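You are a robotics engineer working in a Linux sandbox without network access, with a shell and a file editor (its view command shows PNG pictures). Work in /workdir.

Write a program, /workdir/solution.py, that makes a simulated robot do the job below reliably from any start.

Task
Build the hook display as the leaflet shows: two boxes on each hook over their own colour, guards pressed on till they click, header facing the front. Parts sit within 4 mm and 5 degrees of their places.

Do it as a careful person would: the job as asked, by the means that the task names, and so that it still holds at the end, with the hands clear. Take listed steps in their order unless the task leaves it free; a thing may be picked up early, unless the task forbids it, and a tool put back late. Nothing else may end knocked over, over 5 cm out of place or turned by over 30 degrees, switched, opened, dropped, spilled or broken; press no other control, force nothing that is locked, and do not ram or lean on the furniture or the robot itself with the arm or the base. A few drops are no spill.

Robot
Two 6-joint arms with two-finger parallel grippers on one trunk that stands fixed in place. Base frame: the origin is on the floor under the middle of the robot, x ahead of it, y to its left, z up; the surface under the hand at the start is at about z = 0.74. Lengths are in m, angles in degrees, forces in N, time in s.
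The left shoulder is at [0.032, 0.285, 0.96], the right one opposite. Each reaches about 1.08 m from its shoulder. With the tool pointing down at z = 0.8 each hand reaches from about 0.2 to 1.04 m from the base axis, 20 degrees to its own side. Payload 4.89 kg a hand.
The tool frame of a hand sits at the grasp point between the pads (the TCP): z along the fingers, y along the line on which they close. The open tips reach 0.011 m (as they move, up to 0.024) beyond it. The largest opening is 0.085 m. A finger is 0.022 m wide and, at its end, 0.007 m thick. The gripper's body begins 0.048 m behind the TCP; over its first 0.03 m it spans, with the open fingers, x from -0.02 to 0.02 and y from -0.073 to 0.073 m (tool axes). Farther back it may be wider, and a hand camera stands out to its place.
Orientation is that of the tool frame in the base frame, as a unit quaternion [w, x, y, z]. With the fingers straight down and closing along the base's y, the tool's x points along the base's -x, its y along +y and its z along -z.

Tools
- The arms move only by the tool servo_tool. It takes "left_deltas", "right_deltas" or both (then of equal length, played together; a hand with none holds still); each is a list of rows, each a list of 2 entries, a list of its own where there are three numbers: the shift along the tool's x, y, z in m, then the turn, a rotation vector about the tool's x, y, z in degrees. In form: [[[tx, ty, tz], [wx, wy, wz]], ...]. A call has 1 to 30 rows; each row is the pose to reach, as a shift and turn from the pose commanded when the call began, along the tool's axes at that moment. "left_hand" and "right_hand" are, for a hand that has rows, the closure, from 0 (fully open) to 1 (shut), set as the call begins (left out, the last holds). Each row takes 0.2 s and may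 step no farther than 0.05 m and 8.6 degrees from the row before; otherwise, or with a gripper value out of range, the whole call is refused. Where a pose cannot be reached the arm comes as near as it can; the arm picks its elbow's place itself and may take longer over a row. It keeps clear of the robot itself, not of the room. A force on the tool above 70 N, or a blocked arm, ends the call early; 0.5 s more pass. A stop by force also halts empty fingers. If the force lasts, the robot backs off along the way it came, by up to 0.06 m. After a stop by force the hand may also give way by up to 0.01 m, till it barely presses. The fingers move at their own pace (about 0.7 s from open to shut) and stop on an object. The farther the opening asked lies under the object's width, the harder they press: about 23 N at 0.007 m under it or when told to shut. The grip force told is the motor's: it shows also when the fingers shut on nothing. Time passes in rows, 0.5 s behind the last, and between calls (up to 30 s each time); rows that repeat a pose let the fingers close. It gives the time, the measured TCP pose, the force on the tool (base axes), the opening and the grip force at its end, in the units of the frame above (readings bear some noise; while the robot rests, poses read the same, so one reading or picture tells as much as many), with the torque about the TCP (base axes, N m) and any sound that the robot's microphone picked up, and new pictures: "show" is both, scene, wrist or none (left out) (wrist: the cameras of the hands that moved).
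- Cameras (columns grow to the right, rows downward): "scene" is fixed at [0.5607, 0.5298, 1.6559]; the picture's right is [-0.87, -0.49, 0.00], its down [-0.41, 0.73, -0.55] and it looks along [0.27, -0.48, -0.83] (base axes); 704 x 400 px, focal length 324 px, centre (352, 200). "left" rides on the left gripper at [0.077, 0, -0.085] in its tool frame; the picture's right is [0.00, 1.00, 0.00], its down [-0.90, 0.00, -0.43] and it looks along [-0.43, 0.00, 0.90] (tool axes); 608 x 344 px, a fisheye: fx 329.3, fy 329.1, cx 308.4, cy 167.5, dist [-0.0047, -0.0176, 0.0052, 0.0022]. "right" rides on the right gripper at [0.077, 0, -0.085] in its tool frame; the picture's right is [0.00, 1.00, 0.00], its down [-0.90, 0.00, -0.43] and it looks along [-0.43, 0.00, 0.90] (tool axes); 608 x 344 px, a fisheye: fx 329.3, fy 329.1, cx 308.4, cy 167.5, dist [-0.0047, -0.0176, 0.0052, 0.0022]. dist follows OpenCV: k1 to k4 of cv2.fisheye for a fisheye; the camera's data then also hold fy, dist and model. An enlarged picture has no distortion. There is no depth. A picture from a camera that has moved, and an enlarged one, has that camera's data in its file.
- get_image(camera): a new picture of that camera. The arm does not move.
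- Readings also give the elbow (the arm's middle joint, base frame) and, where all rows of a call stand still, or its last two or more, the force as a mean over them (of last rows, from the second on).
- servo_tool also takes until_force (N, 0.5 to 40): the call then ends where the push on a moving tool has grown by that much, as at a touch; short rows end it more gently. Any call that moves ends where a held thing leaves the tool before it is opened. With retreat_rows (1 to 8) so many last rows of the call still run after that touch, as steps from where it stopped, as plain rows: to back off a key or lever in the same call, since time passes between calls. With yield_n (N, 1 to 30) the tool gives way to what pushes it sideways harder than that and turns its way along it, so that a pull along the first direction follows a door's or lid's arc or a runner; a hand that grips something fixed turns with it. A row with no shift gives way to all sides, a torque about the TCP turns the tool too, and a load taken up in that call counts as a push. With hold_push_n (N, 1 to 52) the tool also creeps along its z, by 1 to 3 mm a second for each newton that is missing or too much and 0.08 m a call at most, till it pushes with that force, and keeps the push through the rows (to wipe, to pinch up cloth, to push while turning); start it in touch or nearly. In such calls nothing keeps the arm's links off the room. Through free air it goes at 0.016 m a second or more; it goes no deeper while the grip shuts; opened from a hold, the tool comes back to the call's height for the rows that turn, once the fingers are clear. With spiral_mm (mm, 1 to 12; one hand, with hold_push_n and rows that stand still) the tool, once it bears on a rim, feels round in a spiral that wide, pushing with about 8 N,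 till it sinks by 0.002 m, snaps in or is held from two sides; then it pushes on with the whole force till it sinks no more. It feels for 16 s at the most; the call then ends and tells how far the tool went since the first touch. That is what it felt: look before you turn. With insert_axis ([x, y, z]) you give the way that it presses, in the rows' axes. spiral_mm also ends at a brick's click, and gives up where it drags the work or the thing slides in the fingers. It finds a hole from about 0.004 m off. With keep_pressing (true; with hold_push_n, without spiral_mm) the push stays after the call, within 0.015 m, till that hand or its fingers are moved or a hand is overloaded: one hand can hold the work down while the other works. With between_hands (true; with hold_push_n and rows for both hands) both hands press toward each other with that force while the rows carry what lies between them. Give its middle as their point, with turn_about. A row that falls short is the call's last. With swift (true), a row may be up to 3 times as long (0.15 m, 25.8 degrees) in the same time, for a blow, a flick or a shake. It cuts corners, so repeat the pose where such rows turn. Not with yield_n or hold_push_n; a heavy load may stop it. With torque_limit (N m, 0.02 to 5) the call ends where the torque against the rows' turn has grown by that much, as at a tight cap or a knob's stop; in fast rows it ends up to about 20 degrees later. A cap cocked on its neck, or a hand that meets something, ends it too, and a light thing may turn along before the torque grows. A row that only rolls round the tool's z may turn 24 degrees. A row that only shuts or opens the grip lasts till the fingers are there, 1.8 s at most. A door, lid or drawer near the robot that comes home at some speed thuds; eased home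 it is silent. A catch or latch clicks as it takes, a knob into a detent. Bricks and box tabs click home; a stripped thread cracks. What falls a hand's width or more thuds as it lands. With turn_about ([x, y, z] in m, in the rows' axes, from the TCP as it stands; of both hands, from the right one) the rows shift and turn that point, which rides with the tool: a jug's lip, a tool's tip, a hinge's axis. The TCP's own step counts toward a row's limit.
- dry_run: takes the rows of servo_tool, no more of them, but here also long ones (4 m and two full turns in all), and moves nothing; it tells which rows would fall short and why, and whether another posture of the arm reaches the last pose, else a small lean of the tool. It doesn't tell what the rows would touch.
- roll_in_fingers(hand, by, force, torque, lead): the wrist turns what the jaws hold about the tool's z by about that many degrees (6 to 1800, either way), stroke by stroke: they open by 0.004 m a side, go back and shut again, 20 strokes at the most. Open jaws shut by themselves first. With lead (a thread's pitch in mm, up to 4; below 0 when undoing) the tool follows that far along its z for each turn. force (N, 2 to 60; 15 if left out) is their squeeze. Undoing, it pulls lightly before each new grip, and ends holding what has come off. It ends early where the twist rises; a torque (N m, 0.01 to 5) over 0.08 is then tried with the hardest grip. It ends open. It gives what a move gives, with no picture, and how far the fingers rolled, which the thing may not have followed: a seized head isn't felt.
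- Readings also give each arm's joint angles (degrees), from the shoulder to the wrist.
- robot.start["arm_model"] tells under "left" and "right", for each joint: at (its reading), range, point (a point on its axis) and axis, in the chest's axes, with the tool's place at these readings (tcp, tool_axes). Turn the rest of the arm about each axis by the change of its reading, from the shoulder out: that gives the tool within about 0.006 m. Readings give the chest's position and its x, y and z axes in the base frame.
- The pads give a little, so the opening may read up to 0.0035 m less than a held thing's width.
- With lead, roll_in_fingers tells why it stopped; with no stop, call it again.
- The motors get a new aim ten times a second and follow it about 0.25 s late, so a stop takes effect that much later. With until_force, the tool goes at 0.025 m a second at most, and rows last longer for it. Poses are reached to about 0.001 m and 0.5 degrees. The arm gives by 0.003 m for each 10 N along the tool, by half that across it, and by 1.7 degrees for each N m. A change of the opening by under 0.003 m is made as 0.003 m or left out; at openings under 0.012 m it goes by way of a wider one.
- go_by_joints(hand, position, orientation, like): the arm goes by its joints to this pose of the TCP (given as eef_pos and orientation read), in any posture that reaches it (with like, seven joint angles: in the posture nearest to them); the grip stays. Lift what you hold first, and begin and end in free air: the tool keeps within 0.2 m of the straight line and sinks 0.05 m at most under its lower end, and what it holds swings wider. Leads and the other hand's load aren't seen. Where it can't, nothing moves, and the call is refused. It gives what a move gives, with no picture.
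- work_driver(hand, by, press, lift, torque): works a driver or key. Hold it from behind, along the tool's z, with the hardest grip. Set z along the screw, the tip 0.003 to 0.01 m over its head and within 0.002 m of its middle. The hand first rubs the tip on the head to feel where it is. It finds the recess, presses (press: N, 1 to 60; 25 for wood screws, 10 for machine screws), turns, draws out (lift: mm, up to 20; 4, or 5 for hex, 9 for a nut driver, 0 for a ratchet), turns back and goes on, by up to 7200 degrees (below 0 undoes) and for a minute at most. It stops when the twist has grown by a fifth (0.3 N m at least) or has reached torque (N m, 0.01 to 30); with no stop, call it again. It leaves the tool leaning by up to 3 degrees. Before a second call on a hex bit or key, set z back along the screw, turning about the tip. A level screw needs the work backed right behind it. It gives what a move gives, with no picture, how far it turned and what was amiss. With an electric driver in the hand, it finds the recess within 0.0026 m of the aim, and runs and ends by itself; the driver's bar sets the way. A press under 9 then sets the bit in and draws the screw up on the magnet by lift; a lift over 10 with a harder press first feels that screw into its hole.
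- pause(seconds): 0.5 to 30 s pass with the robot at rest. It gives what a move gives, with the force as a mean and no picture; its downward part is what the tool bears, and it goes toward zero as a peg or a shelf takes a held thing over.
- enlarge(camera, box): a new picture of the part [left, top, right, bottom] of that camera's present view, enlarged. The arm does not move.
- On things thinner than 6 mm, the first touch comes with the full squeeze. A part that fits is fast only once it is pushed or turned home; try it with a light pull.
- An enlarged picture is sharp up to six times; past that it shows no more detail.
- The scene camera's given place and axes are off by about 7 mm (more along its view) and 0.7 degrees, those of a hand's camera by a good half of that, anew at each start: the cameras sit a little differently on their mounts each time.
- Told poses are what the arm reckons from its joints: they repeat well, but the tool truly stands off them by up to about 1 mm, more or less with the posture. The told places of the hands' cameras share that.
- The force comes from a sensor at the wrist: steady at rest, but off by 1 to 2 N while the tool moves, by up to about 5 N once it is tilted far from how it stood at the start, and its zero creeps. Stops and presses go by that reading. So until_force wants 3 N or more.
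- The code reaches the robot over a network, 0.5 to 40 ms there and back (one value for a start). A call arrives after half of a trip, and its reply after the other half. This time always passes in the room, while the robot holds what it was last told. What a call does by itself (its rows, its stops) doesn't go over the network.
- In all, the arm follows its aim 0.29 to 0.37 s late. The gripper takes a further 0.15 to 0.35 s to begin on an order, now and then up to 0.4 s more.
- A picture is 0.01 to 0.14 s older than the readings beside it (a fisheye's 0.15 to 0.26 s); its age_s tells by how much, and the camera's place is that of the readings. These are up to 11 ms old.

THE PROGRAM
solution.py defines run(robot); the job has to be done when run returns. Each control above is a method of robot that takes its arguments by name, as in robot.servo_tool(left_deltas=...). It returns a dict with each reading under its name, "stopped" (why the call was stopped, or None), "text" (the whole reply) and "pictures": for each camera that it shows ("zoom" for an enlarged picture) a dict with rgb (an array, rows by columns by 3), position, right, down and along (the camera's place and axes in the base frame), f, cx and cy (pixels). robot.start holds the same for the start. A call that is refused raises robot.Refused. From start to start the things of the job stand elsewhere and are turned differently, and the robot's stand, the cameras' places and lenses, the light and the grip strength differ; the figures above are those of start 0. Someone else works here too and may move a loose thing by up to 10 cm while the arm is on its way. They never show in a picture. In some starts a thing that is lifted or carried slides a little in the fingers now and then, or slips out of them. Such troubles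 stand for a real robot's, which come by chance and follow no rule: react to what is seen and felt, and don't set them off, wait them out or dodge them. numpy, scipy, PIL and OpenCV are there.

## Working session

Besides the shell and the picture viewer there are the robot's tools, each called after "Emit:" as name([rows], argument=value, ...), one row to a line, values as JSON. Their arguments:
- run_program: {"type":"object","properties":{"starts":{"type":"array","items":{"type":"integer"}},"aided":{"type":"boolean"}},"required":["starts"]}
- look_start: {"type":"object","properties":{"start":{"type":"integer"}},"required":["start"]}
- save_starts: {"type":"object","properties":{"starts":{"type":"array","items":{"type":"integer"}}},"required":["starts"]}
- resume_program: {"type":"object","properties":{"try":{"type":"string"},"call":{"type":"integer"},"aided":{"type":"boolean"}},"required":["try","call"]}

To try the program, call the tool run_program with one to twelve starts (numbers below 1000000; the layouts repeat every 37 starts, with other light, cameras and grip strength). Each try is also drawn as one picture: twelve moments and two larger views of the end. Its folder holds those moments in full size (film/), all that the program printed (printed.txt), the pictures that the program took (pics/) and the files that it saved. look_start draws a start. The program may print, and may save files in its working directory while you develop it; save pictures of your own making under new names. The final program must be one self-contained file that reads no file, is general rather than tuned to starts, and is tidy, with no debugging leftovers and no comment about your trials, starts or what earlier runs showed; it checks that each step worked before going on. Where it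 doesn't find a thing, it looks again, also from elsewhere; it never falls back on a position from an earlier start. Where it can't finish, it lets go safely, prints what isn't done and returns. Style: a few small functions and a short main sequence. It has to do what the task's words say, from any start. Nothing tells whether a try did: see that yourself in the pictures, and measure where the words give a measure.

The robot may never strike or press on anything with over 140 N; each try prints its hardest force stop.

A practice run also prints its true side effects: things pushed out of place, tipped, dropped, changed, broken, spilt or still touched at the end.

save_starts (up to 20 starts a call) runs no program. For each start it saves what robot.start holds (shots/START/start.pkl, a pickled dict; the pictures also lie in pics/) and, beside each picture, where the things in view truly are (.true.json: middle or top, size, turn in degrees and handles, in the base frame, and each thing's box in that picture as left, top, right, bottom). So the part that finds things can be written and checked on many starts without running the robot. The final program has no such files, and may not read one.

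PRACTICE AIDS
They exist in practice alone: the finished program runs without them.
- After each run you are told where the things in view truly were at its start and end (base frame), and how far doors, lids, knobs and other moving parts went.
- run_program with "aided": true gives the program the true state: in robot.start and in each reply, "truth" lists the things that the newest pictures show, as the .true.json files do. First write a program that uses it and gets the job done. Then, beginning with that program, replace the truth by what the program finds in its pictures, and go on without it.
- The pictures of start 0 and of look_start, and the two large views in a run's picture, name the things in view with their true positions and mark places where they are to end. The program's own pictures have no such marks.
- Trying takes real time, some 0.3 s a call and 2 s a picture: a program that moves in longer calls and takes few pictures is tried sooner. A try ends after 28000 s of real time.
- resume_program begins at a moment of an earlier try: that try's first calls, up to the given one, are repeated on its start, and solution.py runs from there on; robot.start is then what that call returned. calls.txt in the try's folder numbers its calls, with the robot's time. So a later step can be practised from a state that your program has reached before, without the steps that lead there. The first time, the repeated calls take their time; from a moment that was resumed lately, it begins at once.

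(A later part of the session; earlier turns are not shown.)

```bash
cd /workdir && cat src/e_world.py
```

```text
# ---------------------------------------------------------------- the workplace

NOTHING = np.zeros((0, 4, 4))
ARM_MARGIN = 0.012
UNSEEN = np.array([block(500, 1500, -1500, 1500, 600, 945), block(1050, 1500, -400, 600, 600, 1060)])
TABLE_AND_WALL = [block(-200, 500, -600, 600, -60, -8), block(500, 700, -1400, 1200, -60, 900)]
SIDE_BENCH_AND_SHELVES = [block(-1200, 500, -1400, -590, -700, 15), block(-1200, 0, -1400, -760, 0, 330),
                          block(-900, 500, 850, 1200, -700, 900)]
ROOM = np.array(TABLE_AND_WALL + SIDE_BENCH_AND_SHELVES)
LEAFLET_STAND = block(-8, 25, -230, 230, -10, 320)
VIEWPOINTS = np.array(list(itertools.product(range(-180, 180, 15), (10, 22, 34, 46, 58, 70), (0, 180))))


def viewpoint(distance, azimuth, tilt, roll):
    """The pose of a camera that looks down at the origin, tilted toward an azimuth, past the tips of its fingers."""
    sight = turn(Z, azimuth) @ turn(Y, -tilt) @ POINT_DOWN @ turn(Z, roll)
    return sight @ pose(-distance * Z) @ turn(Y, -10) @ turn(Z, 90)


class World:
    """The two arms, and the things on the table as far as they are known."""

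    def __init__(self, robot):
        self.robot = robot
        self.arms = [Arm(robot, name) for name in ('left', 'right')]
        self.arms[0].other, self.arms[1].other = self.arms[::-1]
        self.things, self.lost = [], []
        self.failures, self.dice = collections.Counter(), np.random.default_rng(0)
        self.far_directions = itertools.cycle([((10, 22), (58, 31), (-25, 35)), ((-60, 30), (100, 30), (25, 46))])
        self.close_directions = itertools.cycle([((10, 22), (70, 46)), ((-40, 34), (110, 34)), ((30, 58), (160, 22))])
        self.furniture = UNSEEN
        self.table = pose([0.85, -0.1, TABLE])

    def all(self, kind):
        return [thing for thing in self.things if thing.kind is kind]

    def solids(self, *left_out):
        return np.concatenate([NOTHING] + [thing.cuboids() for thing in self.things if thing not in left_out])

    def obstacles(self, *left_out):
        return np.concatenate([self.furniture, self.solids(*left_out)])

    def ground(self, points):
        """The height of the table below each of the points, or of the foot's or a stand's plate where that covers it."""
        plates = np.array([thing.cuboids()[0] for thing in self.things if thing.kind in (FOOT, HOLDER, REST)])
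        over = np.abs(apply(inv(plates), points)[..., :2]).max(-1) < 1
        return TABLE + (over * 2 * plates[:, 2, 2, None]).max(0)

    def in_the_way(self, arm):
        """The other arm, with a margin round it."""
        return widened(arm.other.body(), ARM_MARGIN)

    def route(self, arm, goal):
        load = arm.grasp @ arm.held.kind.cuboids if arm.held else None
        obstacles = np.concatenate([self.obstacles(arm.held), self.in_the_way(arm)])
        return arm.route(arm.aim, goal, arm.gap, obstacles, load)

    def set_gap(self, arm, gap):
        """Opens or shuts empty fingers, provided that they have room for it where they are."""
        rooms = (arm.room(arm.aim, g, self.obstacles(), reserve=0) for g in np.linspace(gap, arm.gap, 3, endpoint=False))
        if abs(arm.gap - gap) > 2 * MM and min(rooms) > 4 * MM:
            arm.set_gap(gap)

    def move(self, arm, goal, onward=()):
        """Takes an arm to a pose, after parking the other arm if that blocks the way there or onward."""
        clear = arm.room_along([goal, *onward], WIDEST, self.in_the_way(arm)) > -0.002
        way = clear and self.route(arm, goal)
        if not way and not arm.other.held:
            self.park(arm.other)
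            way = self.route(arm, goal)
        if not way:
            raise Trouble(f'the {arm.name} arm has no free way')
        arm.go(way)

    def park(self, arm):
        """Takes an empty hand home. If it is hemmed in or stretched to its limit, it first feels its way out of that."""
        for _ in range(4):
            if way := self.route(arm, arm.home):
                return arm.go(way)
            back = shift(z=20) @ arm.aim @ shift(z=-25)
            arm.follow([between(arm.aim, arm.home, 0.1) if arm.joints(back) is None else back], step=0.005, until_force=8)
        raise Trouble(f'the {arm.name} arm has no free way back')

    def picture(self, arm, points=None):
        """A picture from where the arm stands, enlarged to the points if there are any."""
        centre, half = np.array([304, 130]), 240
        if points is not None:
            local = apply(inv(arm.tool @ arm.mount), points)
            radius = norm(local[:, :2], axis=1, keepdims=True) + 1e-9
            pixels = arm.lens['f'] * np.arctan2(radius, local[:, 2:]) * local[:, :2] / radius + [arm.lens['cx'], arm.lens['cy']]
            centre = np.clip((pixels.min(0) + pixels.max(0)) / 2, [150, 40], [458, 304])
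            half = np.clip(np.abs(pixels - centre).max() + 20, 70, 240)
        box = np.clip([centre - [half, 40], centre + [half, 40]], 0, [608, 344]).astype(int)
        picture = self.robot.enlarge(camera=arm.name, box=box.ravel().tolist())['pictures']['zoom']
        return View(dict(picture, position=apply(arm.tool, CAMERA_PLACE)), arm, np.concatenate([a.body() for a in self.arms]))

    def aim_camera(self, arm, points, hiding, distance, inward, tilt, roll=0, keep_off=NOTHING):
        """Brings a camera to where it sees the points, as nearly as it can from the direction asked. Tells whether it could."""
        target = (points.min(0) + points.max(0)) / 2
        cameras = pose(target) @ viewpoint(distance, *VIEWPOINTS.T)
        tools = cameras @ inv(arm.mount)
        hiding = np.concatenate([hiding, arm.other.body()])
        hidden = np.repeat([behind(T[:3, 3], points, hiding).any(0).mean() for T in cameras[::2]], 2)
        off = norm(cameras[:, :3, 3] - target - viewpoint(distance, -arm.side * inward, tilt, roll)[:3, 3], axis=1) / distance
        costs = off + 2 * hidden + 0.5 * (VIEWPOINTS[:, 2] != roll)
        obstacles = np.concatenate([self.obstacles(), self.in_the_way(arm), keep_off])
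        self.set_gap(arm, 0)
        free = (T for T in tools[np.argsort(costs)] if arm.room(T, arm.gap, obstacles) > 0.018)
        for T in itertools.islice(free, 6):
            if way := self.route(arm, T):
                arm.go(way)
                self.set_gap(arm, 0)
                return True
        return False

    def look_round(self, points, distance, directions):
        """Pictures of the points from each hand in turn, as far as it gets there."""
        views = []
        for arm in self.arms[::-1]:
            self.park(arm.other)
            views += [self.picture(arm, points) for direction in directions
                      if self.aim_camera(arm, points, self.solids(), distance, *direction)]
        return views

    def relocate(self, thing, place):
        """Notes a thing's new pose. What is built on the foot or the panel moves with it."""
        if thing.on_display and thing.kind in (FOOT, PANEL):
            for rider in self.things:
                if rider.on_display and rider is not thing and rider.kind is not FOOT:
                    rider.pose = place @ inv(thing.pose) @ rider.pose
        thing.pose = place

    def known_at(self, kind, place, *left_out):
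        """Whether a thing of this kind is already known to be at this pose."""
        return any(alike(kind, place, other.pose, 0.016, 180) for other in self.all(kind) if other not in left_out)

    def refit(self, thing, views, spread, frame=None, least=None):
        """Fits a thing to the pictures, and tells whether it is there."""
        place, score = fit(thing.kind, thing.pose, views, self.solids(thing), spread, frame)
        there = score > (least or thing.kind.least) and not self.known_at(thing.kind, place, thing)
        if there:
            self.relocate(thing, place)
        return there

    def find_near(self, kind, seeds, views, spread, margin=0.0):
        """A new thing of this kind, at the pose near any of the seeds that fits the pictures best; or None."""
        fitted = [fit(kind, seed, views, self.solids(), spread) for seed in seeds if not self.known_at(kind, seed)]
        place, score = max((item for item in fitted if not self.known_at(kind, item[0])), key=lambda item: item[1], default=(None, 0))
        if score > kind.least + margin:
            self.things.append(Thing(kind, place))
            return self.things[-1]
        return None

    def forget(self, thing):
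        self.things.remove(thing)
        self.lost.append(thing)

    def lacks(self, kind):
        """How many parts of a kind are not accounted for."""
        return STOCK[kind] - len(self.all(kind))

    def missing(self, view, *left_out):
        """The things on the table that are near the camera, should show plainly in its picture and do not."""
        gone = []
        for thing in self.things:
            if thing not in left_out and thing.kind.colour != 'any' and (thing.kind is FOOT or not thing.on_display):
                samples = visible_samples(thing.kind, thing.pose, view, self.solids(thing))
                plain = len(samples) > 0.25 * len(thing.kind.points) and norm(thing.centre() - view.told[:3, 3]) < 0.33
                if plain and likeness(thing.kind, thing.pose[None], [(view, samples)], 2.5 * MM)[0] < 0.3:
                    gone.append(thing)
        return gone


# ---------------------------------------------------------------- taking stock

STOCK = {HOLDER: 1, REST: 1, PANEL: 1, HEADER: 1, **{kind: 2 for kind in BOXES.values()}, GUARD: 3, HOOK: 3}
SEATS = {PANEL: (HOLDER, [shift(z=6)] + [shift(0, 10 * end, 17) @ turn(X, 5 * end) for end in (1, -1)]),
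         HOOK: (REST, [shift(11, y, 59) for y in np.linspace(-62.5, 62.5, 11)])}
IN_A_SEAT = freedom(2.5, 3, 1, 2, 2, 2)


def overviews(world):
    """Pictures of each half of the table, from well above anything that may stand on it."""
    views, directions = [], next(world.far_directions)
    for arm in world.arms:
        world.park(arm.other)
        half = apply(world.table, np.array([[0.03, 0.21 * arm.side, 0]]))
        views += [world.picture(arm) for direction in directions
                  if world.aim_camera(arm, half, NOTHING, 0.45, *direction, keep_off=UNSEEN[:1])]
    return views


def find_foot(world):
    """Looks for the foot, which gives the table's frame."""
    left, right = world.arms
    for arm, inward, tilt in ((right, 10, 25), (left, 25, 25), (right, 50, 35), (left, 60, 35)):
        world.park(arm.other)
        world.aim_camera(arm, world.table[None, :3, 3], NOTHING, 0.45, inward, tilt)
        spots = spots_in(world.table, -170, 170, -250, 250, 8)
        for foot in find(FOOT, spots, [world.picture(arm)], NOTHING, yaws=range(-10, 11, 5)):
            world.table = pose(foot.pose[:3, 3])
            foot.on_display = True
            world.things.append(foot)
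            return foot
    raise Trouble('the foot is not to be seen')


def find_leaflet(world, views):
    spots = spots_in(world.table, 160, 400, -300, 400, 8)
    for leaflet in find(LEAFLET, spots, views, world.solids(), postures=[turn(Y, 30)], yaws=(-6, 0, 6)):
        world.furniture = np.concatenate([world.table @ ROOM, [leaflet.pose @ LEAFLET_STAND]])
        return
    world.furniture = np.concatenate([world.table @ ROOM, [world.table @ block(210, 500, -200, 450, 0, 290)]])


def find_in_seats(world, kind, views):
    """Looks for the panel in its holder, where one end may be riding up, or for hooks along their rest."""
    stand, seats = SEATS[kind]
    seeds = [holder.pose @ seat for holder in world.all(stand) for seat in seats]
    for _ in range(world.lacks(kind)):
        world.find_near(kind, seeds, views, IN_A_SEAT)


def turn_print_forward(world, header, views):
    """Sets the header's frame so that its printed face is the front."""
    band = np.array([(0, y, z) for y in range(-95, 96, 3) for z in range(30, 49, 3)]) * MM
    evidence = 0.0
    for view in views:
        eye = apply(inv(header.pose), view.camera()[:3, 3])
        points = apply(header.pose, band + np.sign(eye[0]) * 2 * MM * X)
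        points = points[view.sees(points, world.solids(header))]
        if len(points) > 0.3 * len(band) and abs(unit(eye)[0]) > 0.2:
            lightness = sample(view.lab, view.project(points)[0][None])[0, :, 0]
            pale = np.mean(lightness > np.percentile(lightness, 20) + 12)
            evidence -= eye[0] / norm(eye) * len(points) / len(band) * np.clip(pale - 0.1, -0.1, 0.1)
    if evidence < 0:
        header.pose = header.pose @ turn(Z, 180)
    return evidence


def find_parts(world, views, spots, spreads=(ON_TABLE,)):
    """Searches these spots of the table for whatever is lacking."""
    for kind in STOCK:
        if kind in SEATS:
            find_in_seats(world, kind, views)
        if world.lacks(kind):
            raised = np.column_stack([spots[:, :2], world.ground(spots)])
            found = find(kind, raised, views, world.solids(), world.lacks(kind), spreads=spreads)
            world.things += found
            if kind is HEADER and found:
                turn_print_forward(world, found[0], views)


def label_colours(foot, views):
    """The colour of the label under each hook."""
    frame = np.concatenate([rectangle(25.5, 59.5) * [1, share, 1] for share in np.linspace(0, 1, 8)])

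    def shown(colour, label):
        return sum(sample(view.mask(colour), view.project(apply(foot.pose @ label, frame))[0][None]).sum() for view in views)

    table = {(colour, i): shown(colour, label) for colour in BOXES for i, label in enumerate(LABELS)}
    return max(itertools.permutations(BOXES), key=lambda order: sum(table[colour, i] for i, colour in enumerate(order)))


def whole_table(world):
    return spots_in(world.table, -200, 330, -560, 560)


def survey(world):
    """Finds everything, calibrates the hands' cameras on the foot and reads its labels."""
    foot = find_foot(world)
    views = overviews(world)
    calibrate(world.arms, foot, views, NOTHING)
    find_leaflet(world, views)
    find_parts(world, views, whole_table(world))
    labels = apply(foot.pose, slab(-78, -20, -128, 128, 16, 17))
    close_ups = world.look_round(labels, 0.24, ((25, 35), (60, 35), (40, 15, 180)))
    calibrate(world.arms, foot, views + close_ups, world.solids(foot))
    for thing in world.things:
        if thing is not foot:
            world.refit(thing, views, freedom(2, 2, about_z=1.5))
    return foot, label_colours(foot, close_ups)


def check_things(world, views):
    """Follows the foot if it has moved, and forgets the loose things that are not where they were."""
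    foot, display = world.all(FOOT)[0], [thing for thing in world.things if thing.on_display]
    if not world.refit(foot, views, ON_TABLE, least=0.7):
        spots = spots_in(foot.pose, -130, 130, -130, 130, 8)
        for found in find(FOOT, spots, views, world.solids(*display), yaws=range(-45, 46, 5)):
            world.relocate(foot, found.pose)
    for thing in [thing for thing in world.things if thing not in display]:
        if thing.doubtful or not world.refit(thing, views, ON_TABLE):
            world.forget(thing)


def search_near(world, thing, views):
    """Searches round the place where a thing seems to be or last was, with further pictures from nearby."""
    below = pose([*thing.centre()[:2], TABLE])
    area = thing.outline() if thing in world.things else spots_in(below, -130, 131, -130, 131, 52)
    nearby = world.look_round(area, 0.3, next(world.close_directions))
    if thing in world.things:
        world.forget(thing)
    find_parts(world, nearby + views, spots_in(below, -150, 150, -150, 150), (ON_TABLE, ASKEW))


def search_table(world, views):
    """Searches all over the table for whatever is lacking, and then from nearby."""
    known, lost = len(world.things), world.lost[::-1]
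    find_parts(world, views, whole_table(world))
    for thing in world.things[known:] + lost:
        if thing in world.things or world.lacks(thing.kind):
            search_near(world, thing, views)
    world.lost = [thing for thing in world.lost if world.lacks(thing.kind)]
```

```bash
cd /workdir && cat src/f_grips.py src/z_debug.py
```

```text
# ---------------------------------------------------------------- choosing grips

@dataclasses.dataclass(eq=False)
class Grip:
    """A way to hold a part: the tool's pose in the part's frame once it is held, and as it arrives to take it."""
    held: np.ndarray
    taken: np.ndarray
    width: float
    opening: float
    cover: float
    cost: float


Plan = collections.namedtuple('Plan', 'cost arm thing start grip take grasp twin')
HOVER, RETREAT = shift(z=-70), shift(z=-55)
SAFE = 0.7 * MM
EASY, AWKWARD, RISKY = 4, 10, 20
YAWS = (0, 180, 45, -45, 90, -90, 135, -135)


def grips(point, across, width, opening, depth, leans, aside=0, banks=(0,), skews=(0,), cost=0.0):
    """Tool poses in a part's frame that close on a point (millimetres), with the fingers closing along across.

    The tool leans from straight above by each of the leans, the first being the best, and the point lies depth ahead
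    of the TCP. A bank turns it round a rod. With a skew it arrives out of line, and the part tips into line as it closes.
    """
    found = []
    for (rank, lean), roll, bank, skew in itertools.product(enumerate(leans), (0, 180), banks, skews):
        frame = shift(*point) @ turn(Z, 90 * (across is X)) @ turn(X, bank)
        tool = turn(Y, -lean) @ POINT_DOWN @ shift(-aside, 0, -depth) @ turn(Z, roll)
        found.append(Grip(frame @ tool, frame @ turn(X, skew) @ tool, width * MM, (opening + abs(skew) // 2) * MM,
                          fingertip(width * MM) - depth * MM, cost + 0.15 * rank + abs(bank) / 40 + abs(skew) / 12 + 0.4 * (roll and across is Y)))
    return found


def box_grips():
    """By the sides, the faces or the tab; and spare ones for a box that lies among other things."""
    yield from grips((-3, 0, 54), Y, 50, 68, 12, (35, 45, 25, 55, 65))
    yield from grips((-3, 0, 54), Y, 50, 60, 12, (35, 45, 25), cost=1)
    yield from grips((0, 0, 56), X, 22, 40, 12, (0, 25, -25, 50, -50, 70, -70), cost=2)
    yield from grips((0, 0, 83), Y, 44, 56, 16, (20, 30, 10, 40), cost=2.5)
    for z, side in itertools.product((54, 35, 16), (1, -1)):
        yield from grips((-3 * side, 0, z), Y, 50, 60, 14, side * np.array([90, 70, 110, 130]), cost=5)
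        yield from grips((0, -14 * side, z), X, 22, 34, 14, side * np.array([90, 50, 70, 110, 130]), cost=5)


def hook_grips():
    """By the rod; and by the saddle or the rod's end for a hook that lies on the table."""
    yield from grips((-34, 0, -31), Y, 5, 22, 14, (25, 40, 10, 55, 75), banks=range(-160, 181, 20))
    for side in (1, -1):
        yield from grips((0, -4 * side, -6), X, 13, 28, 17, side * np.array([45, 30, 60, 10, 80]), cost=2)
        yield from grips((0, -4 * side, -15), X, 13, 24, 17, side * np.array([135, 120, 150, 100]), cost=3)
    yield from grips((-5, 0, -32), Y, 20, 32, 16, (135, 160, 180, -160, -135), cost=4)
    for x in (-34, -65):
        yield from grips((x, 0, -31), Y, 5, 16, 18, (0, 20, -20, 40), banks=(0, 75, -75, 90, -90, 105, -105, 135, -135, 180), cost=2)


def guard_grips():
    """By the sides; and spare ones, by the sides or the ends, for a guard that lies close to something."""
    yield from grips((0, 0, 12), Y, 18, 40, 19, (-30, -45, -20, -60, -75))
    yield from grips((0, 0, 7), Y, 18, 34, 20, (-135, -150, -110), cost=2)
    for z in (15, 5):
        yield from grips((0, 0, z), Y, 18, 26, 20, (-60, -75, -90, -105, -120), cost=4)
    for aside in (0, 5, -5):
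        yield from grips((0, 0, 10), Y, 20, 30, 20, (0,), aside, banks=(90,), cost=3)


def header_grips():
    """By the sign's faces; and by the rail for a header that lies flat."""
    for y in (0, 40, -40, 80, -80):
        yield from grips((0, y, 43), X, 4, 28, 12, (25, -25, 0, 45, -45, 62, -62), skews=(0, 14, -14, 26, -26, 38, -38), cost=abs(y) / 80)
    for y, side in itertools.product((45, -45, 75, -75, 0), (1, -1)):
        yield from grips((9 * side, y, 9), X, 18, 32, 20.5, (20, -20), banks=(90 * side,), cost=3)
        for skew in (0, 6, -6, 13, -13):
            width, depth = 18 + abs(skew) / 6.5, 18.3 if abs(skew) < 10 else 15.5
            yield from grips((9 * side, y, 9), X, width, width + 14, depth, (0,), banks=(90 * side + skew,), skews=(skew,),
                             cost=3 + abs(skew) / 12)


GRIPS = {PANEL: [grip for y in (-38, 38) for grip in grips((3, y, 165), Y, 26, 44, 13.5, (45, 55, 35, 65, 75), aside=12.2)],
         HOOK: list(hook_grips()), GUARD: list(guard_grips()), HEADER: list(header_grips()),
         **dict.fromkeys(BOXES.values(), list(box_grips()))}
BACKSTOPS = {kind: [grip for point in points for grip in grips(point, Y, 0, 0, 11, (12, 20, 28, 36), 12.3, (0, 15, -15, 30, -30))]
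             for kind, points in ((HOOK, [(6.5, 0, 0)]), (PANEL, [(3, 38, 179), (3, -38, 179)]))}


def tightness(room):
    return (4 * MM / room) ** 2


def alternatives(kind):
    """The turns after which a part is just as before. The header's two faces differ."""
    return kind.twins[:1] if kind is HEADER else kind.twins


def takes(world, arm, thing, grip, obstacles):
    """The ways in which an arm can come to hold a thing by a grip, as (cost, tool pose, grip as it turns out).

    Where the fingers would scrape the ground, they hold the thing that much higher up.
    """
    found = []
    for twin in alternatives(thing.kind):
        T = thing.pose @ twin @ grip.taken
        if T[2, 2] > -0.2 or arm.joints(T) is None:
            continue
        fingers = corners(T @ np.concatenate([hand_cuboids(gap)[:12] for gap in (grip.width, grip.opening)]))
        rise = max(0, (world.ground(fingers) + 1.5 * MM - fingers[:, 2]).max())
        change = pose(rise * T[2, :3])
        if -change[2, 3] > max(0, grip.cover - 3 * MM) or norm(change[:2, 3]) > 6 * MM:
            continue
        T = T @ change
        room = min(arm.room_along([T, T @ HOVER], grip.opening, obstacles), arm.room(T, grip.width, obstacles))
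        if room > SAFE and clearance(T @ hand_cuboids(grip.opening), thing.cuboids()) > 0:
            found.append((tightness(room) + 100 * rise, T, dataclasses.replace(grip, held=grip.held @ change) if rise else grip))
    return found


def deliveries(arm, kind, grip, way, obstacles):
    """The ways in which an arm can take a part along these poses and let go, as (cost, twin, last tool pose)."""
    found = []
    for twin in alternatives(kind):
        tools = [T @ twin @ grip.held for T in way[::-1]]
        if tools[0][2, 2] < 0.1 and (room := arm.room_along([tools[0], tools[0] @ RETREAT], letting_go(grip), obstacles)) > SAFE:
            room = min(room, arm.room_along(tools, grip.width, obstacles))
            if room > SAFE:
                found.append((tightness(room), twin, tools[0]))
    return found


def letting_go(grip):
    return grip.width + 11 * MM


def choices(world, kind):
    """Every grip on a kind of part with either arm, the best first."""
    return list(itertools.product(sorted(GRIPS[kind], key=lambda grip: grip.cost), world.arms))


def best_plan(world, things, way, among=None, holder=NOTHING):
    """The best way to pick up one of the things and take it along these poses, or None.

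    Things near the display go first, since it hems them in as it grows.
    """
    best, kind = None, things[0].kind
    round_the_place = world.obstacles(*things[:len(things) == 1])
    ends = functools.cache(lambda arm, grip: deliveries(arm, kind, grip, way, round_the_place))
    distances = [norm(thing.centre()[:2] - way[-1][:2, 3]) for thing in things]
    for grip, arm in choices(world, kind) if among is None else among:
        if best and best.cost < grip.cost + 0.8:
            break
        for thing, distance in zip(things, distances) if ends(arm, grip) else ():
            for cost, T, actual in takes(world, arm, thing, grip, np.concatenate([world.obstacles(thing), holder])):
                for more, twin, end in ends(arm, actual):
                    turning, reaching_across = np.abs(arm.joints(T) - arm.joints(end)).sum(), abs(T[1, 3] - arm.base[1])
                    total = grip.cost + cost + more + 0.3 * turning + 2 * reaching_across + 6 * (distance - min(distances))
                    total += 2 * max(0, world.failures[arm, grip] - 1)
                    if not best or total < best.cost:
                        best = Plan(total, arm, thing, thing.pose, grip, T, inv(actual.held), twin)
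    return best


def ranked_spots(world, thing):
    """Places on the table, those first that leave room for a thing and the hand within easy reach."""
    spots = spots_in(world.table, -110, 160, -480, 420, 30)
    reach = norm(thing.kind.hull.max_bound - thing.kind.centre) + 0.06
    obstacles = world.solids(thing)
    room = np.array([clearance(pose(spot)[None] @ block(-1, 1, -1, 1, 0, 200), obstacles, reach) for spot in spots])
    return spots[np.argsort(-20 * room + norm(spots - thing.centre(), axis=1) + 3 * np.maximum(0, spots[:, 0] - 0.82))]


def free_spots(world, thing):
    """The best few places to set a thing down, well apart."""
    chosen = []
    for spot in ranked_spots(world, thing):
        if len(chosen) < 4 and all(norm(spot - other) > 0.12 for other in chosen):
            chosen.append(spot)
    return chosen


def lowering(place):
    return [shift(z=25) @ place, place]


def resting_places(world, thing):
    """Poses in which a thing could be set down on the table."""
    for spot, posture, yaw in itertools.product(free_spots(world, thing), thing.kind.postures, YAWS):
        place = pose(spot) @ turn(Z, yaw) @ posture
        if clearance(place @ thing.kind.cuboids, world.solids(thing)) > 0.012:
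            yield place


def usable_choices(world, thing, way):
    """The grips and arms that can lift a thing as it lies, and those that can take it along these poses."""
    obstacles, every = world.obstacles(thing), choices(world, thing.kind)
    return ([(grip, arm) for grip, arm in every if takes(world, arm, thing, grip, obstacles)],
            [(grip, arm) for grip, arm in every if deliveries(arm, thing.kind, grip, way, obstacles)])


def plan_from(world, thing, place, *arguments):
    """The best plan for a thing if it stood at this pose."""
    now, thing.pose = thing.pose, place
    plan = best_plan(world, [thing], *arguments)
    thing.pose = now
    return plan


def staging(world, thing, way):
    """A plan to set a thing down so that it can be taken anew, and where; or None. If no one move helps, any change will do."""
    lifting, delivering = usable_choices(world, thing, way)
    options = []
    for place in resting_places(world, thing):
        if plan := best_plan(world, [thing], lowering(place), lifting):
            onward = plan_from(world, thing, place, way, delivering)
            turned_over = norm(place[2, :3] - thing.pose[2, :3]) > 0.3
            options.append((min(onward.cost if onward else np.inf, RISKY + world.dice.random() - turned_over), plan, place))
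            if options[-1][0] < AWKWARD:
                break
    return min(options, key=lambda option: option[0])[1:] if options else None


def handover(world, thing, way):
    """A plan to hold a thing up, where, and a plan for the other hand to take it from there along these poses; or None."""
    lifting, delivering = usable_choices(world, thing, way)
    spots = sorted(free_spots(world, thing) + [apply(world.table, np.array([0, y, 0.02])) for y in (0.26, -0.26)], key=lambda p: abs(p[1]))
    for height, spot, tilt, yaw in itertools.product((0.1, 0.2), spots, (45, -45, 20, -20), YAWS):
        place = pose(spot + height * Z) @ turn(Z, yaw) @ turn(Y, tilt)
        if clearance(place @ thing.kind.cuboids, world.obstacles(thing)) > 0.02 and (first := best_plan(world, [thing], [place], lifting)):
            holder = widened(first.arm.shape(place @ inv(first.grasp), WIDEST), 2 * ARM_MARGIN)
            second = plan_from(world, thing, place, way, [choice for choice in delivering if choice[1] is not first.arm], holder)
            if second and second.cost < AWKWARD:
                return first, place, second
    return None


def top_points(thing):
    """The middle of a thing's highest face, and points near that face's edges and corners."""
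    cuboid = max(thing.cuboids(), key=lambda cuboid: cuboid[2, 3] + np.abs(cuboid[2, :3]).sum())
    half = norm(cuboid[:3, :3], axis=0)
    up = np.argmax(np.abs(cuboid[2, :3]) / half)
    local = np.array(list(itertools.product((-1, 0, 1), repeat=3))) * np.maximum(0, 1 - 0.016 / half)
    local[:, up] = np.sign(cuboid[2, up])
    return apply(cuboid, np.unique(local, axis=0))


def dragging(world, thing):
    """An arm, a pose in which its fingertips bear on a thing, and a shift that drags the thing into the open; or None."""
    obstacles, points = world.obstacles(thing), top_points(thing)
    touches = [(point, arm, T) for lean in range(0, 61, 15) for point in points for arm in world.arms
               for yaw, roll in itertools.product(range(-90, 91, 30), (0, 180))
               for T in [pose(point) @ turn(Z, yaw) @ turn(Y, -lean) @ POINT_DOWN @ shift(8 * (lean > 0), 0, -24) @ turn(Z, roll)]
               if arm.room_along([T, shift(z=12) @ T, shift(z=12) @ T @ RETREAT], 0, obstacles) > 3 * MM]
    touches.sort(key=lambda touch: touch[2][2, 2] + 0.1 * world.dice.random())
    for brushing, spot in itertools.product((0, 0.012), ranked_spots(world, thing)):
        pull = (spot - thing.centre()) * [1, 1, 0]
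        swept = pose(np.linspace(0.2 * pull, pull, 12) + 3 * MM * Z)[:, None] @ thing.cuboids()
        if norm(pull) > 0.05 and clearance(swept.reshape(-1, 4, 4), obstacles) > -brushing:
            for point, arm, T in touches:
                leading = (point - thing.centre()) @ unit(pull) > -0.01
                if leading and arm.room_along([T, pose(pull) @ T, pose(pull + 0.03 * Z) @ T], 0, obstacles) > 3 * MM:
                    return arm, T, pull
    return None


# ================================================================ development overlay (not part of the final program)
import pickle, time as _time, traceback, builtins
np.set_printoptions(precision=1, suppress=True, linewidth=200)
_BS = sum(BACKSTOPS.values(), [])
_D = dict(calls=0, truth={}, shots=[], clock=0, t0=_time.time(), log=[], short=[])
_NAMES = {'teal box': 'lens wipes box', 'yellow box': 'shoe wipes box', 'red box': 'stain wipes box', 'panel': 'peg panel',
          'hook': 'display hook', 'guard': 'tip guard', 'header': 'header sign', 'foot': 'display foot'}
def _log(*a):
    _D['log'].append('%3d %3.0fs ' % (_D['calls'], _D['clock']) + ' '.join(map(str, a)))
    open('log.txt', 'a').write(_D['log'][-1] + '\n')
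def print(*a, **k):
    if str(a[0]).startswith('Setback'):
        _D['same'] = _D.get('same', 0) + 1 if _D.get('prev') == a else 0; _D['prev'] = a
        if _D['same'] >= 3: globals()['PATIENCE'] = 0
    _log('>>>', *a); _D['short'].append('%d %s' % (_D['calls'], ' '.join(map(str, a)).replace('Setback: the ', '!').replace(' out of the fingers', '')[:70]))
def _terr(thing):
    T = [t for t in _D.get('last') or [] if t['name'] == _NAMES.get(thing.kind.name, thing.kind.name)]
    if not T: return ''
    t = min(T, key=lambda t: norm(thing.centre() - t['centre']))
    return 'E %s tilt %s' % ((thing.centre() - t['centre']) * 1e3, t['tilt'])
class _Robot:
    def __init__(s, robot): s.r = robot; s.start = robot.start; s.Refused = robot.Refused
    def __getattr__(s, name):
        def call(**k):
            r = getattr(s.r, name)(**k); _D['calls'] += 1; _D['clock'] = r.get('clock', _D['clock'])
            if r.get('truth'): _D['last'] = r['truth']
            if name == 'enlarge': _D['pic'] = r['pictures']['zoom']
            if r.get('stopped'): _log('   stopped:', r['stopped'][11:95])
            if 'heard:' in r['text']: _log('   heard:', r['text'].partition('heard:')[2][:60].split('\n')[0])
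            return r
        return call
def _state(s):
    i = lambda t: None if t is None or t not in s.things else s.things.index(t)
    gi = lambda a: None if a.grip is None else [(k.name, n) for k, G in list(GRIPS.items()) + [(FOOT, _BS)] for n, g in enumerate(G) if g is a.grip][0]
    return dict(no=_D['calls'], errors={a.name: a.mount_error for a in s.arms}, tools={a.name: a.tool for a in s.arms}, gaps={a.name: a.gap for a in s.arms},
        furniture=s.furniture, table=s.table, things=[(t.kind.name, t.pose, t.on_display, t.doubtful) for t in s.things],
        lost=[(t.kind.name, t.pose) for t in s.lost], truth=_D.get('last'), colours=_D.get('colours'),
        arms={a.name: dict(aim=a.aim, mount=a.mount, lens={k: x for k, x in a.lens.items() if k != 'rgb'}, white_balance=a.white_balance, grasp=a.grasp, held_gap=a.held_gap,
                           taken_from=a.taken_from, held=i(a.held), grip=gi(a)) for a in s.arms},
        steps=[(i(st.thing), st.done, st.clicked) for stage in _D.get('stages', []) for st in stage])
_picture = World.picture
def _p(s, arm, points=None):
    v = _picture(s, arm, points); v.no = _D['calls']
    _D['shots'].append(dict(_state(s), arm=arm.name, pic={k: x for k, x in _D['pic'].items() if k != 'rgb'}, body=v.robot_body, balance=arm.white_balance))
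    return v
World.picture = _p
_fit = fit
def fit(*a, **k):
    r = _fit(*a, **k); _D['q'] = r[1]; return r
_refit = World.refit
def _r(s, thing, views, spread, frame=None, least=None):
    before = thing.pose.copy(); c = thing.centre(); ok = _refit(s, thing, views, spread, frame, least)
    if len(views) < 6 or not ok:
        _log('   refit', thing.kind.name, [v.no for v in views], 'q %.2f' % _D['q'], 'ok' if ok else 'FAILED', (thing.centre() - c) * 1e3, np.degrees(rotvec_of(thing.pose @ inv(before))), _terr(thing))
    return ok
World.refit = _r
def _wrap(name, before=None, after=None):
    f = globals()[name]
    def g(*a, **k):
        if before: before(*a, **k)
        r = f(*a, **k)
        if after: after(r, *a, **k)
        return r
    globals()[name] = g
def _mark(w, tag): _D.setdefault('states', []).append(dict(_state(w), tag=tag))
def _checked(r, w, step, views):
    _log('CHECK', step.name, *((step.error()[0], '%.1f deg' % step.error()[1]) if step.thing else ['gone']), 'done' if step.done else 'NOT DONE')
    if not step.done: print('amiss', step.name, *((step.error()[0], '%.1f' % step.error()[1]) if step.thing else ['gone']))
_wrap('pick_up', lambda w, p, *a: _log('PICK', p.thing.kind.name, p.arm.name, 'grip', [g is p.grip for g in GRIPS[p.thing.kind]].index(True), 'cost %.1f' % p.cost, p.thing.centre() * 1e3),
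      lambda r, w, p, *a: _log('   gap %.1f' % (p.arm.gap * 1e3), 'force', p.arm.force))
_wrap('hold_up', lambda w, p, place: print('handover'))
_wrap('drag', lambda w, t, arm, T, pull: print('drag', t.kind.name, arm.name, (pull * 1e3).astype(int)))
_wrap('set_down', lambda w, arm, place: print('set down', arm.held.kind.name))
_wrap('open_fingers', lambda arm, *a: _log('   open', arm.name, arm.held and arm.held.pose[:3, 3] * 1e3, arm.force))
_wrap('back_up', None, lambda r, w, arm, hook: _log('   backstop', arm.name, [g is arm.grip for g in _BS].index(True), arm.force))
_wrap('check', None, _checked)
_wrap('turn_print_forward', None, lambda r, *a: _log('print evidence %.3f' % r))
_wrap('survey', None, lambda r, w: (_D.update(colours=r[1]), _log('SURVEY', r[1], [t.kind.name[:3] for t in w.things], [a.mount_error * [1e3, 1e3, 1e3, 57, 57, 57] for a in w.arms])))
_wrap('leaflet_stages', None, lambda r, *a: _D.update(stages=r))
_wrap('work_on', lambda w, steps: _mark(w, 'work'))
_wrap('inspect', lambda w, st: (_mark(w, 'inspect'), _log('INSPECT')))
_wrap('find', None, lambda r, kind, *a, **k: _log('   find', kind.name, [((t.centre() * 1e3).astype(int).tolist(), _terr(t), np.round(t.pose[2, :3], 1).tolist()) for t in r]))
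_find_near = World.find_near
def _fn(s, kind, *a, **k):
    t = _find_near(s, kind, *a, **k); _log('   near', kind.name, t and ((t.centre() * 1e3).astype(int).tolist(), _terr(t))); return t
World.find_near = _fn
_wrap('recover', lambda w, st: (_mark(w, 'recover'), _log('RECOVER')), lambda r, w, st: _log('   lacking', [k.name for k in STOCK if w.lacks(k)]))
_carry = carry
def carry(arm, places, **k):
    r = _carry(arm, places, **k)
    if arm.held and (arm.held.kind is GUARD or r): _log('     at', (arm.held.pose - places[-1])[:3, 3] * 1e3, arm.force, arm.held.pose[:3, 3] * 1e3)
    return r
def restore(robot, folder, no):
    """The world and the stages as they were at call `no` of an earlier try."""
    saved = pickle.load(open(f'/workdir/runs/{folder}/shots.pkl', 'rb'))
    s = [s for s in saved['states'] + saved['shots'] if s['no'] == no][0]
    robot.start = dict(robot.start, pictures={n: dict(right=X, down=Y, along=Z, position=X) for n in ('left', 'right')})
    w = World(robot); kinds = {k.name: k for k in list(STOCK) + [FOOT]}
    w.furniture, w.table = s['furniture'], s['table']
    for name, T, on, dropped in s['things']:
        w.things.append(Thing(kinds[name], T)); w.things[-1].on_display = on; w.things[-1].doubtful = dropped and folder > '018'
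    w.lost = [Thing(kinds[name], T) for name, T in s['lost']]
    for a in w.arms:
        a.__dict__.update(s['arms'][a.name]); a.mount_error = s['errors'][a.name]
        a.held = None if a.held is None else w.things[a.held]
        a.grip = a.grip and (_BS if a.grip[0] == 'foot' else GRIPS[kinds[a.grip[0]]])[min(a.grip[1], len(GRIPS.get(kinds[a.grip[0]], _BS)) - 1)]
    stages = leaflet_stages(w.all(FOOT)[0], s['colours'])
    for st, (i, done, clicked) in zip([st for stage in stages for st in stage], s['steps']):
        st.thing, st.done, st.clicked = None if i is None else w.things[i], done, clicked
    _D.update(calls=no, colours=s['colours'])
    return w, stages
def _score(robot):
    """Worst true error of each kind of part against the foot, mm."""
    T = {(t['name'], tuple(t['centre'])): t for c in ('scene', 'left', 'right') for t in robot.get_image(camera=c).get('truth') or []}.values()
    foot = [t for t in T if t['name'] == 'display foot'] or [t for s in _D['shots'] for t in s['truth'] or [] if t['name'] == 'display foot'][-1:]
    if not foot: return ''
    if not any(t['name'] == 'header sign' for t in T): T = _D['last']
    F = inv(pose(foot[0]['centre']) @ turn(Z, foot[0]['yaw'] + 90)); out = []
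    for key, places in (('panel', [(40, 0, 82.5)]), ('hook', [(1, y, 133.5) for y in HOOK_PLACES]), ('box', [(x, y, 84) for x in (12.5, -12) for y in HOOK_PLACES]),
                        ('guard', [(-43, y, 122) for y in HOOK_PLACES]), ('header', [(40, 0, 186)])):
        P = [apply(F, np.array(t['centre'])) * 1e3 for t in T if t['name'].split()[-1] == key or t['name'].split()[0] == key == 'header']
        E = [min((p - q for p in P), key=norm) for q in places] if P else []
        out.append(key + ' ' + (' '.join('%.0f' % e[0] for e in E) + ' ' if key == 'box' else '') + '%.1f' % max(map(norm, E), default=-1))
    return 'TRUE ' + '; '.join(out)
_run = run
def run(robot):
    try: _run(_Robot(robot)); builtins.print(_score(robot))
    except Exception: builtins.print(traceback.format_exc()[-900:])
    builtins.print(' | '.join(_D['short'])[:400], '...', _D['short'][-1:] if len(' | '.join(_D['short'])) > 400 else '', '| real %.0f s' % (_time.time() - _D['t0']))
    pickle.dump(dict(shots=_D['shots'], states=_D.get('states', [])), open('shots.pkl', 'wb'))
```

```bash
cd /workdir && cat lg.sh; ls runs | tail -20; ./lg.sh 029_start87 690 760 5000; echo ------; ./lg.sh 029_start89 570 620 3500
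```

```text
#!/bin/bash
# lg.sh folder : the printed lines, compact
grep '>>>' runs/$1/log.txt | grep -v "was dropped" | awk -v a=${2:-0} -v b=${3:-99999} '$1>=a && $1<=b' | sed -E 's/^ *([0-9]+) +[0-9]+s >>> /\1 /; s/Setback: (the )?/!/; s/ +/ /g; s/ instead of / not /; s/has been found that can be gripped/-/; s/; lining it up again//' | cut -c1-75 | tr '\n' '|' | cut -c1-${4:-2500}; echo
025_start74
025_start75
025_start76
025_start77
025_start78
025_start79
025_start80
026_start76
027_start75
028_start81
028_start82
028_start83
028_start84
028_start85
029_start86
029_start87
029_start88
029_start89
029_start90
029_start91
695 handover|718 !right arm has no free way.|718 set down header|719 Could not set the header down there: the right arm has no free way.|719 set down header|720 Could not set the header down there: the right arm has no free way.|720 set down header|721 Could not set the header down there: the right arm has no free way.|721 set down header|722 Could not set the header down there: the right arm has no free way.|722 set down header|723 Could not set the header down there: the right arm has no free way.|755 amiss front red box [-6. 0.3 0.3] 0.2|755 amiss front yellow box [-8.2 1. -0.3] 0.4|755 amiss front teal box [-8.9 -0.1 0.5] 0.2|755 amiss rear red box [-6.5 0.2 0.3] 0.7|755 amiss rear yellow box [-7.3 1.1 -0.8] 2.0|

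------
600 !right arm has no free way.|600 set down header|
```

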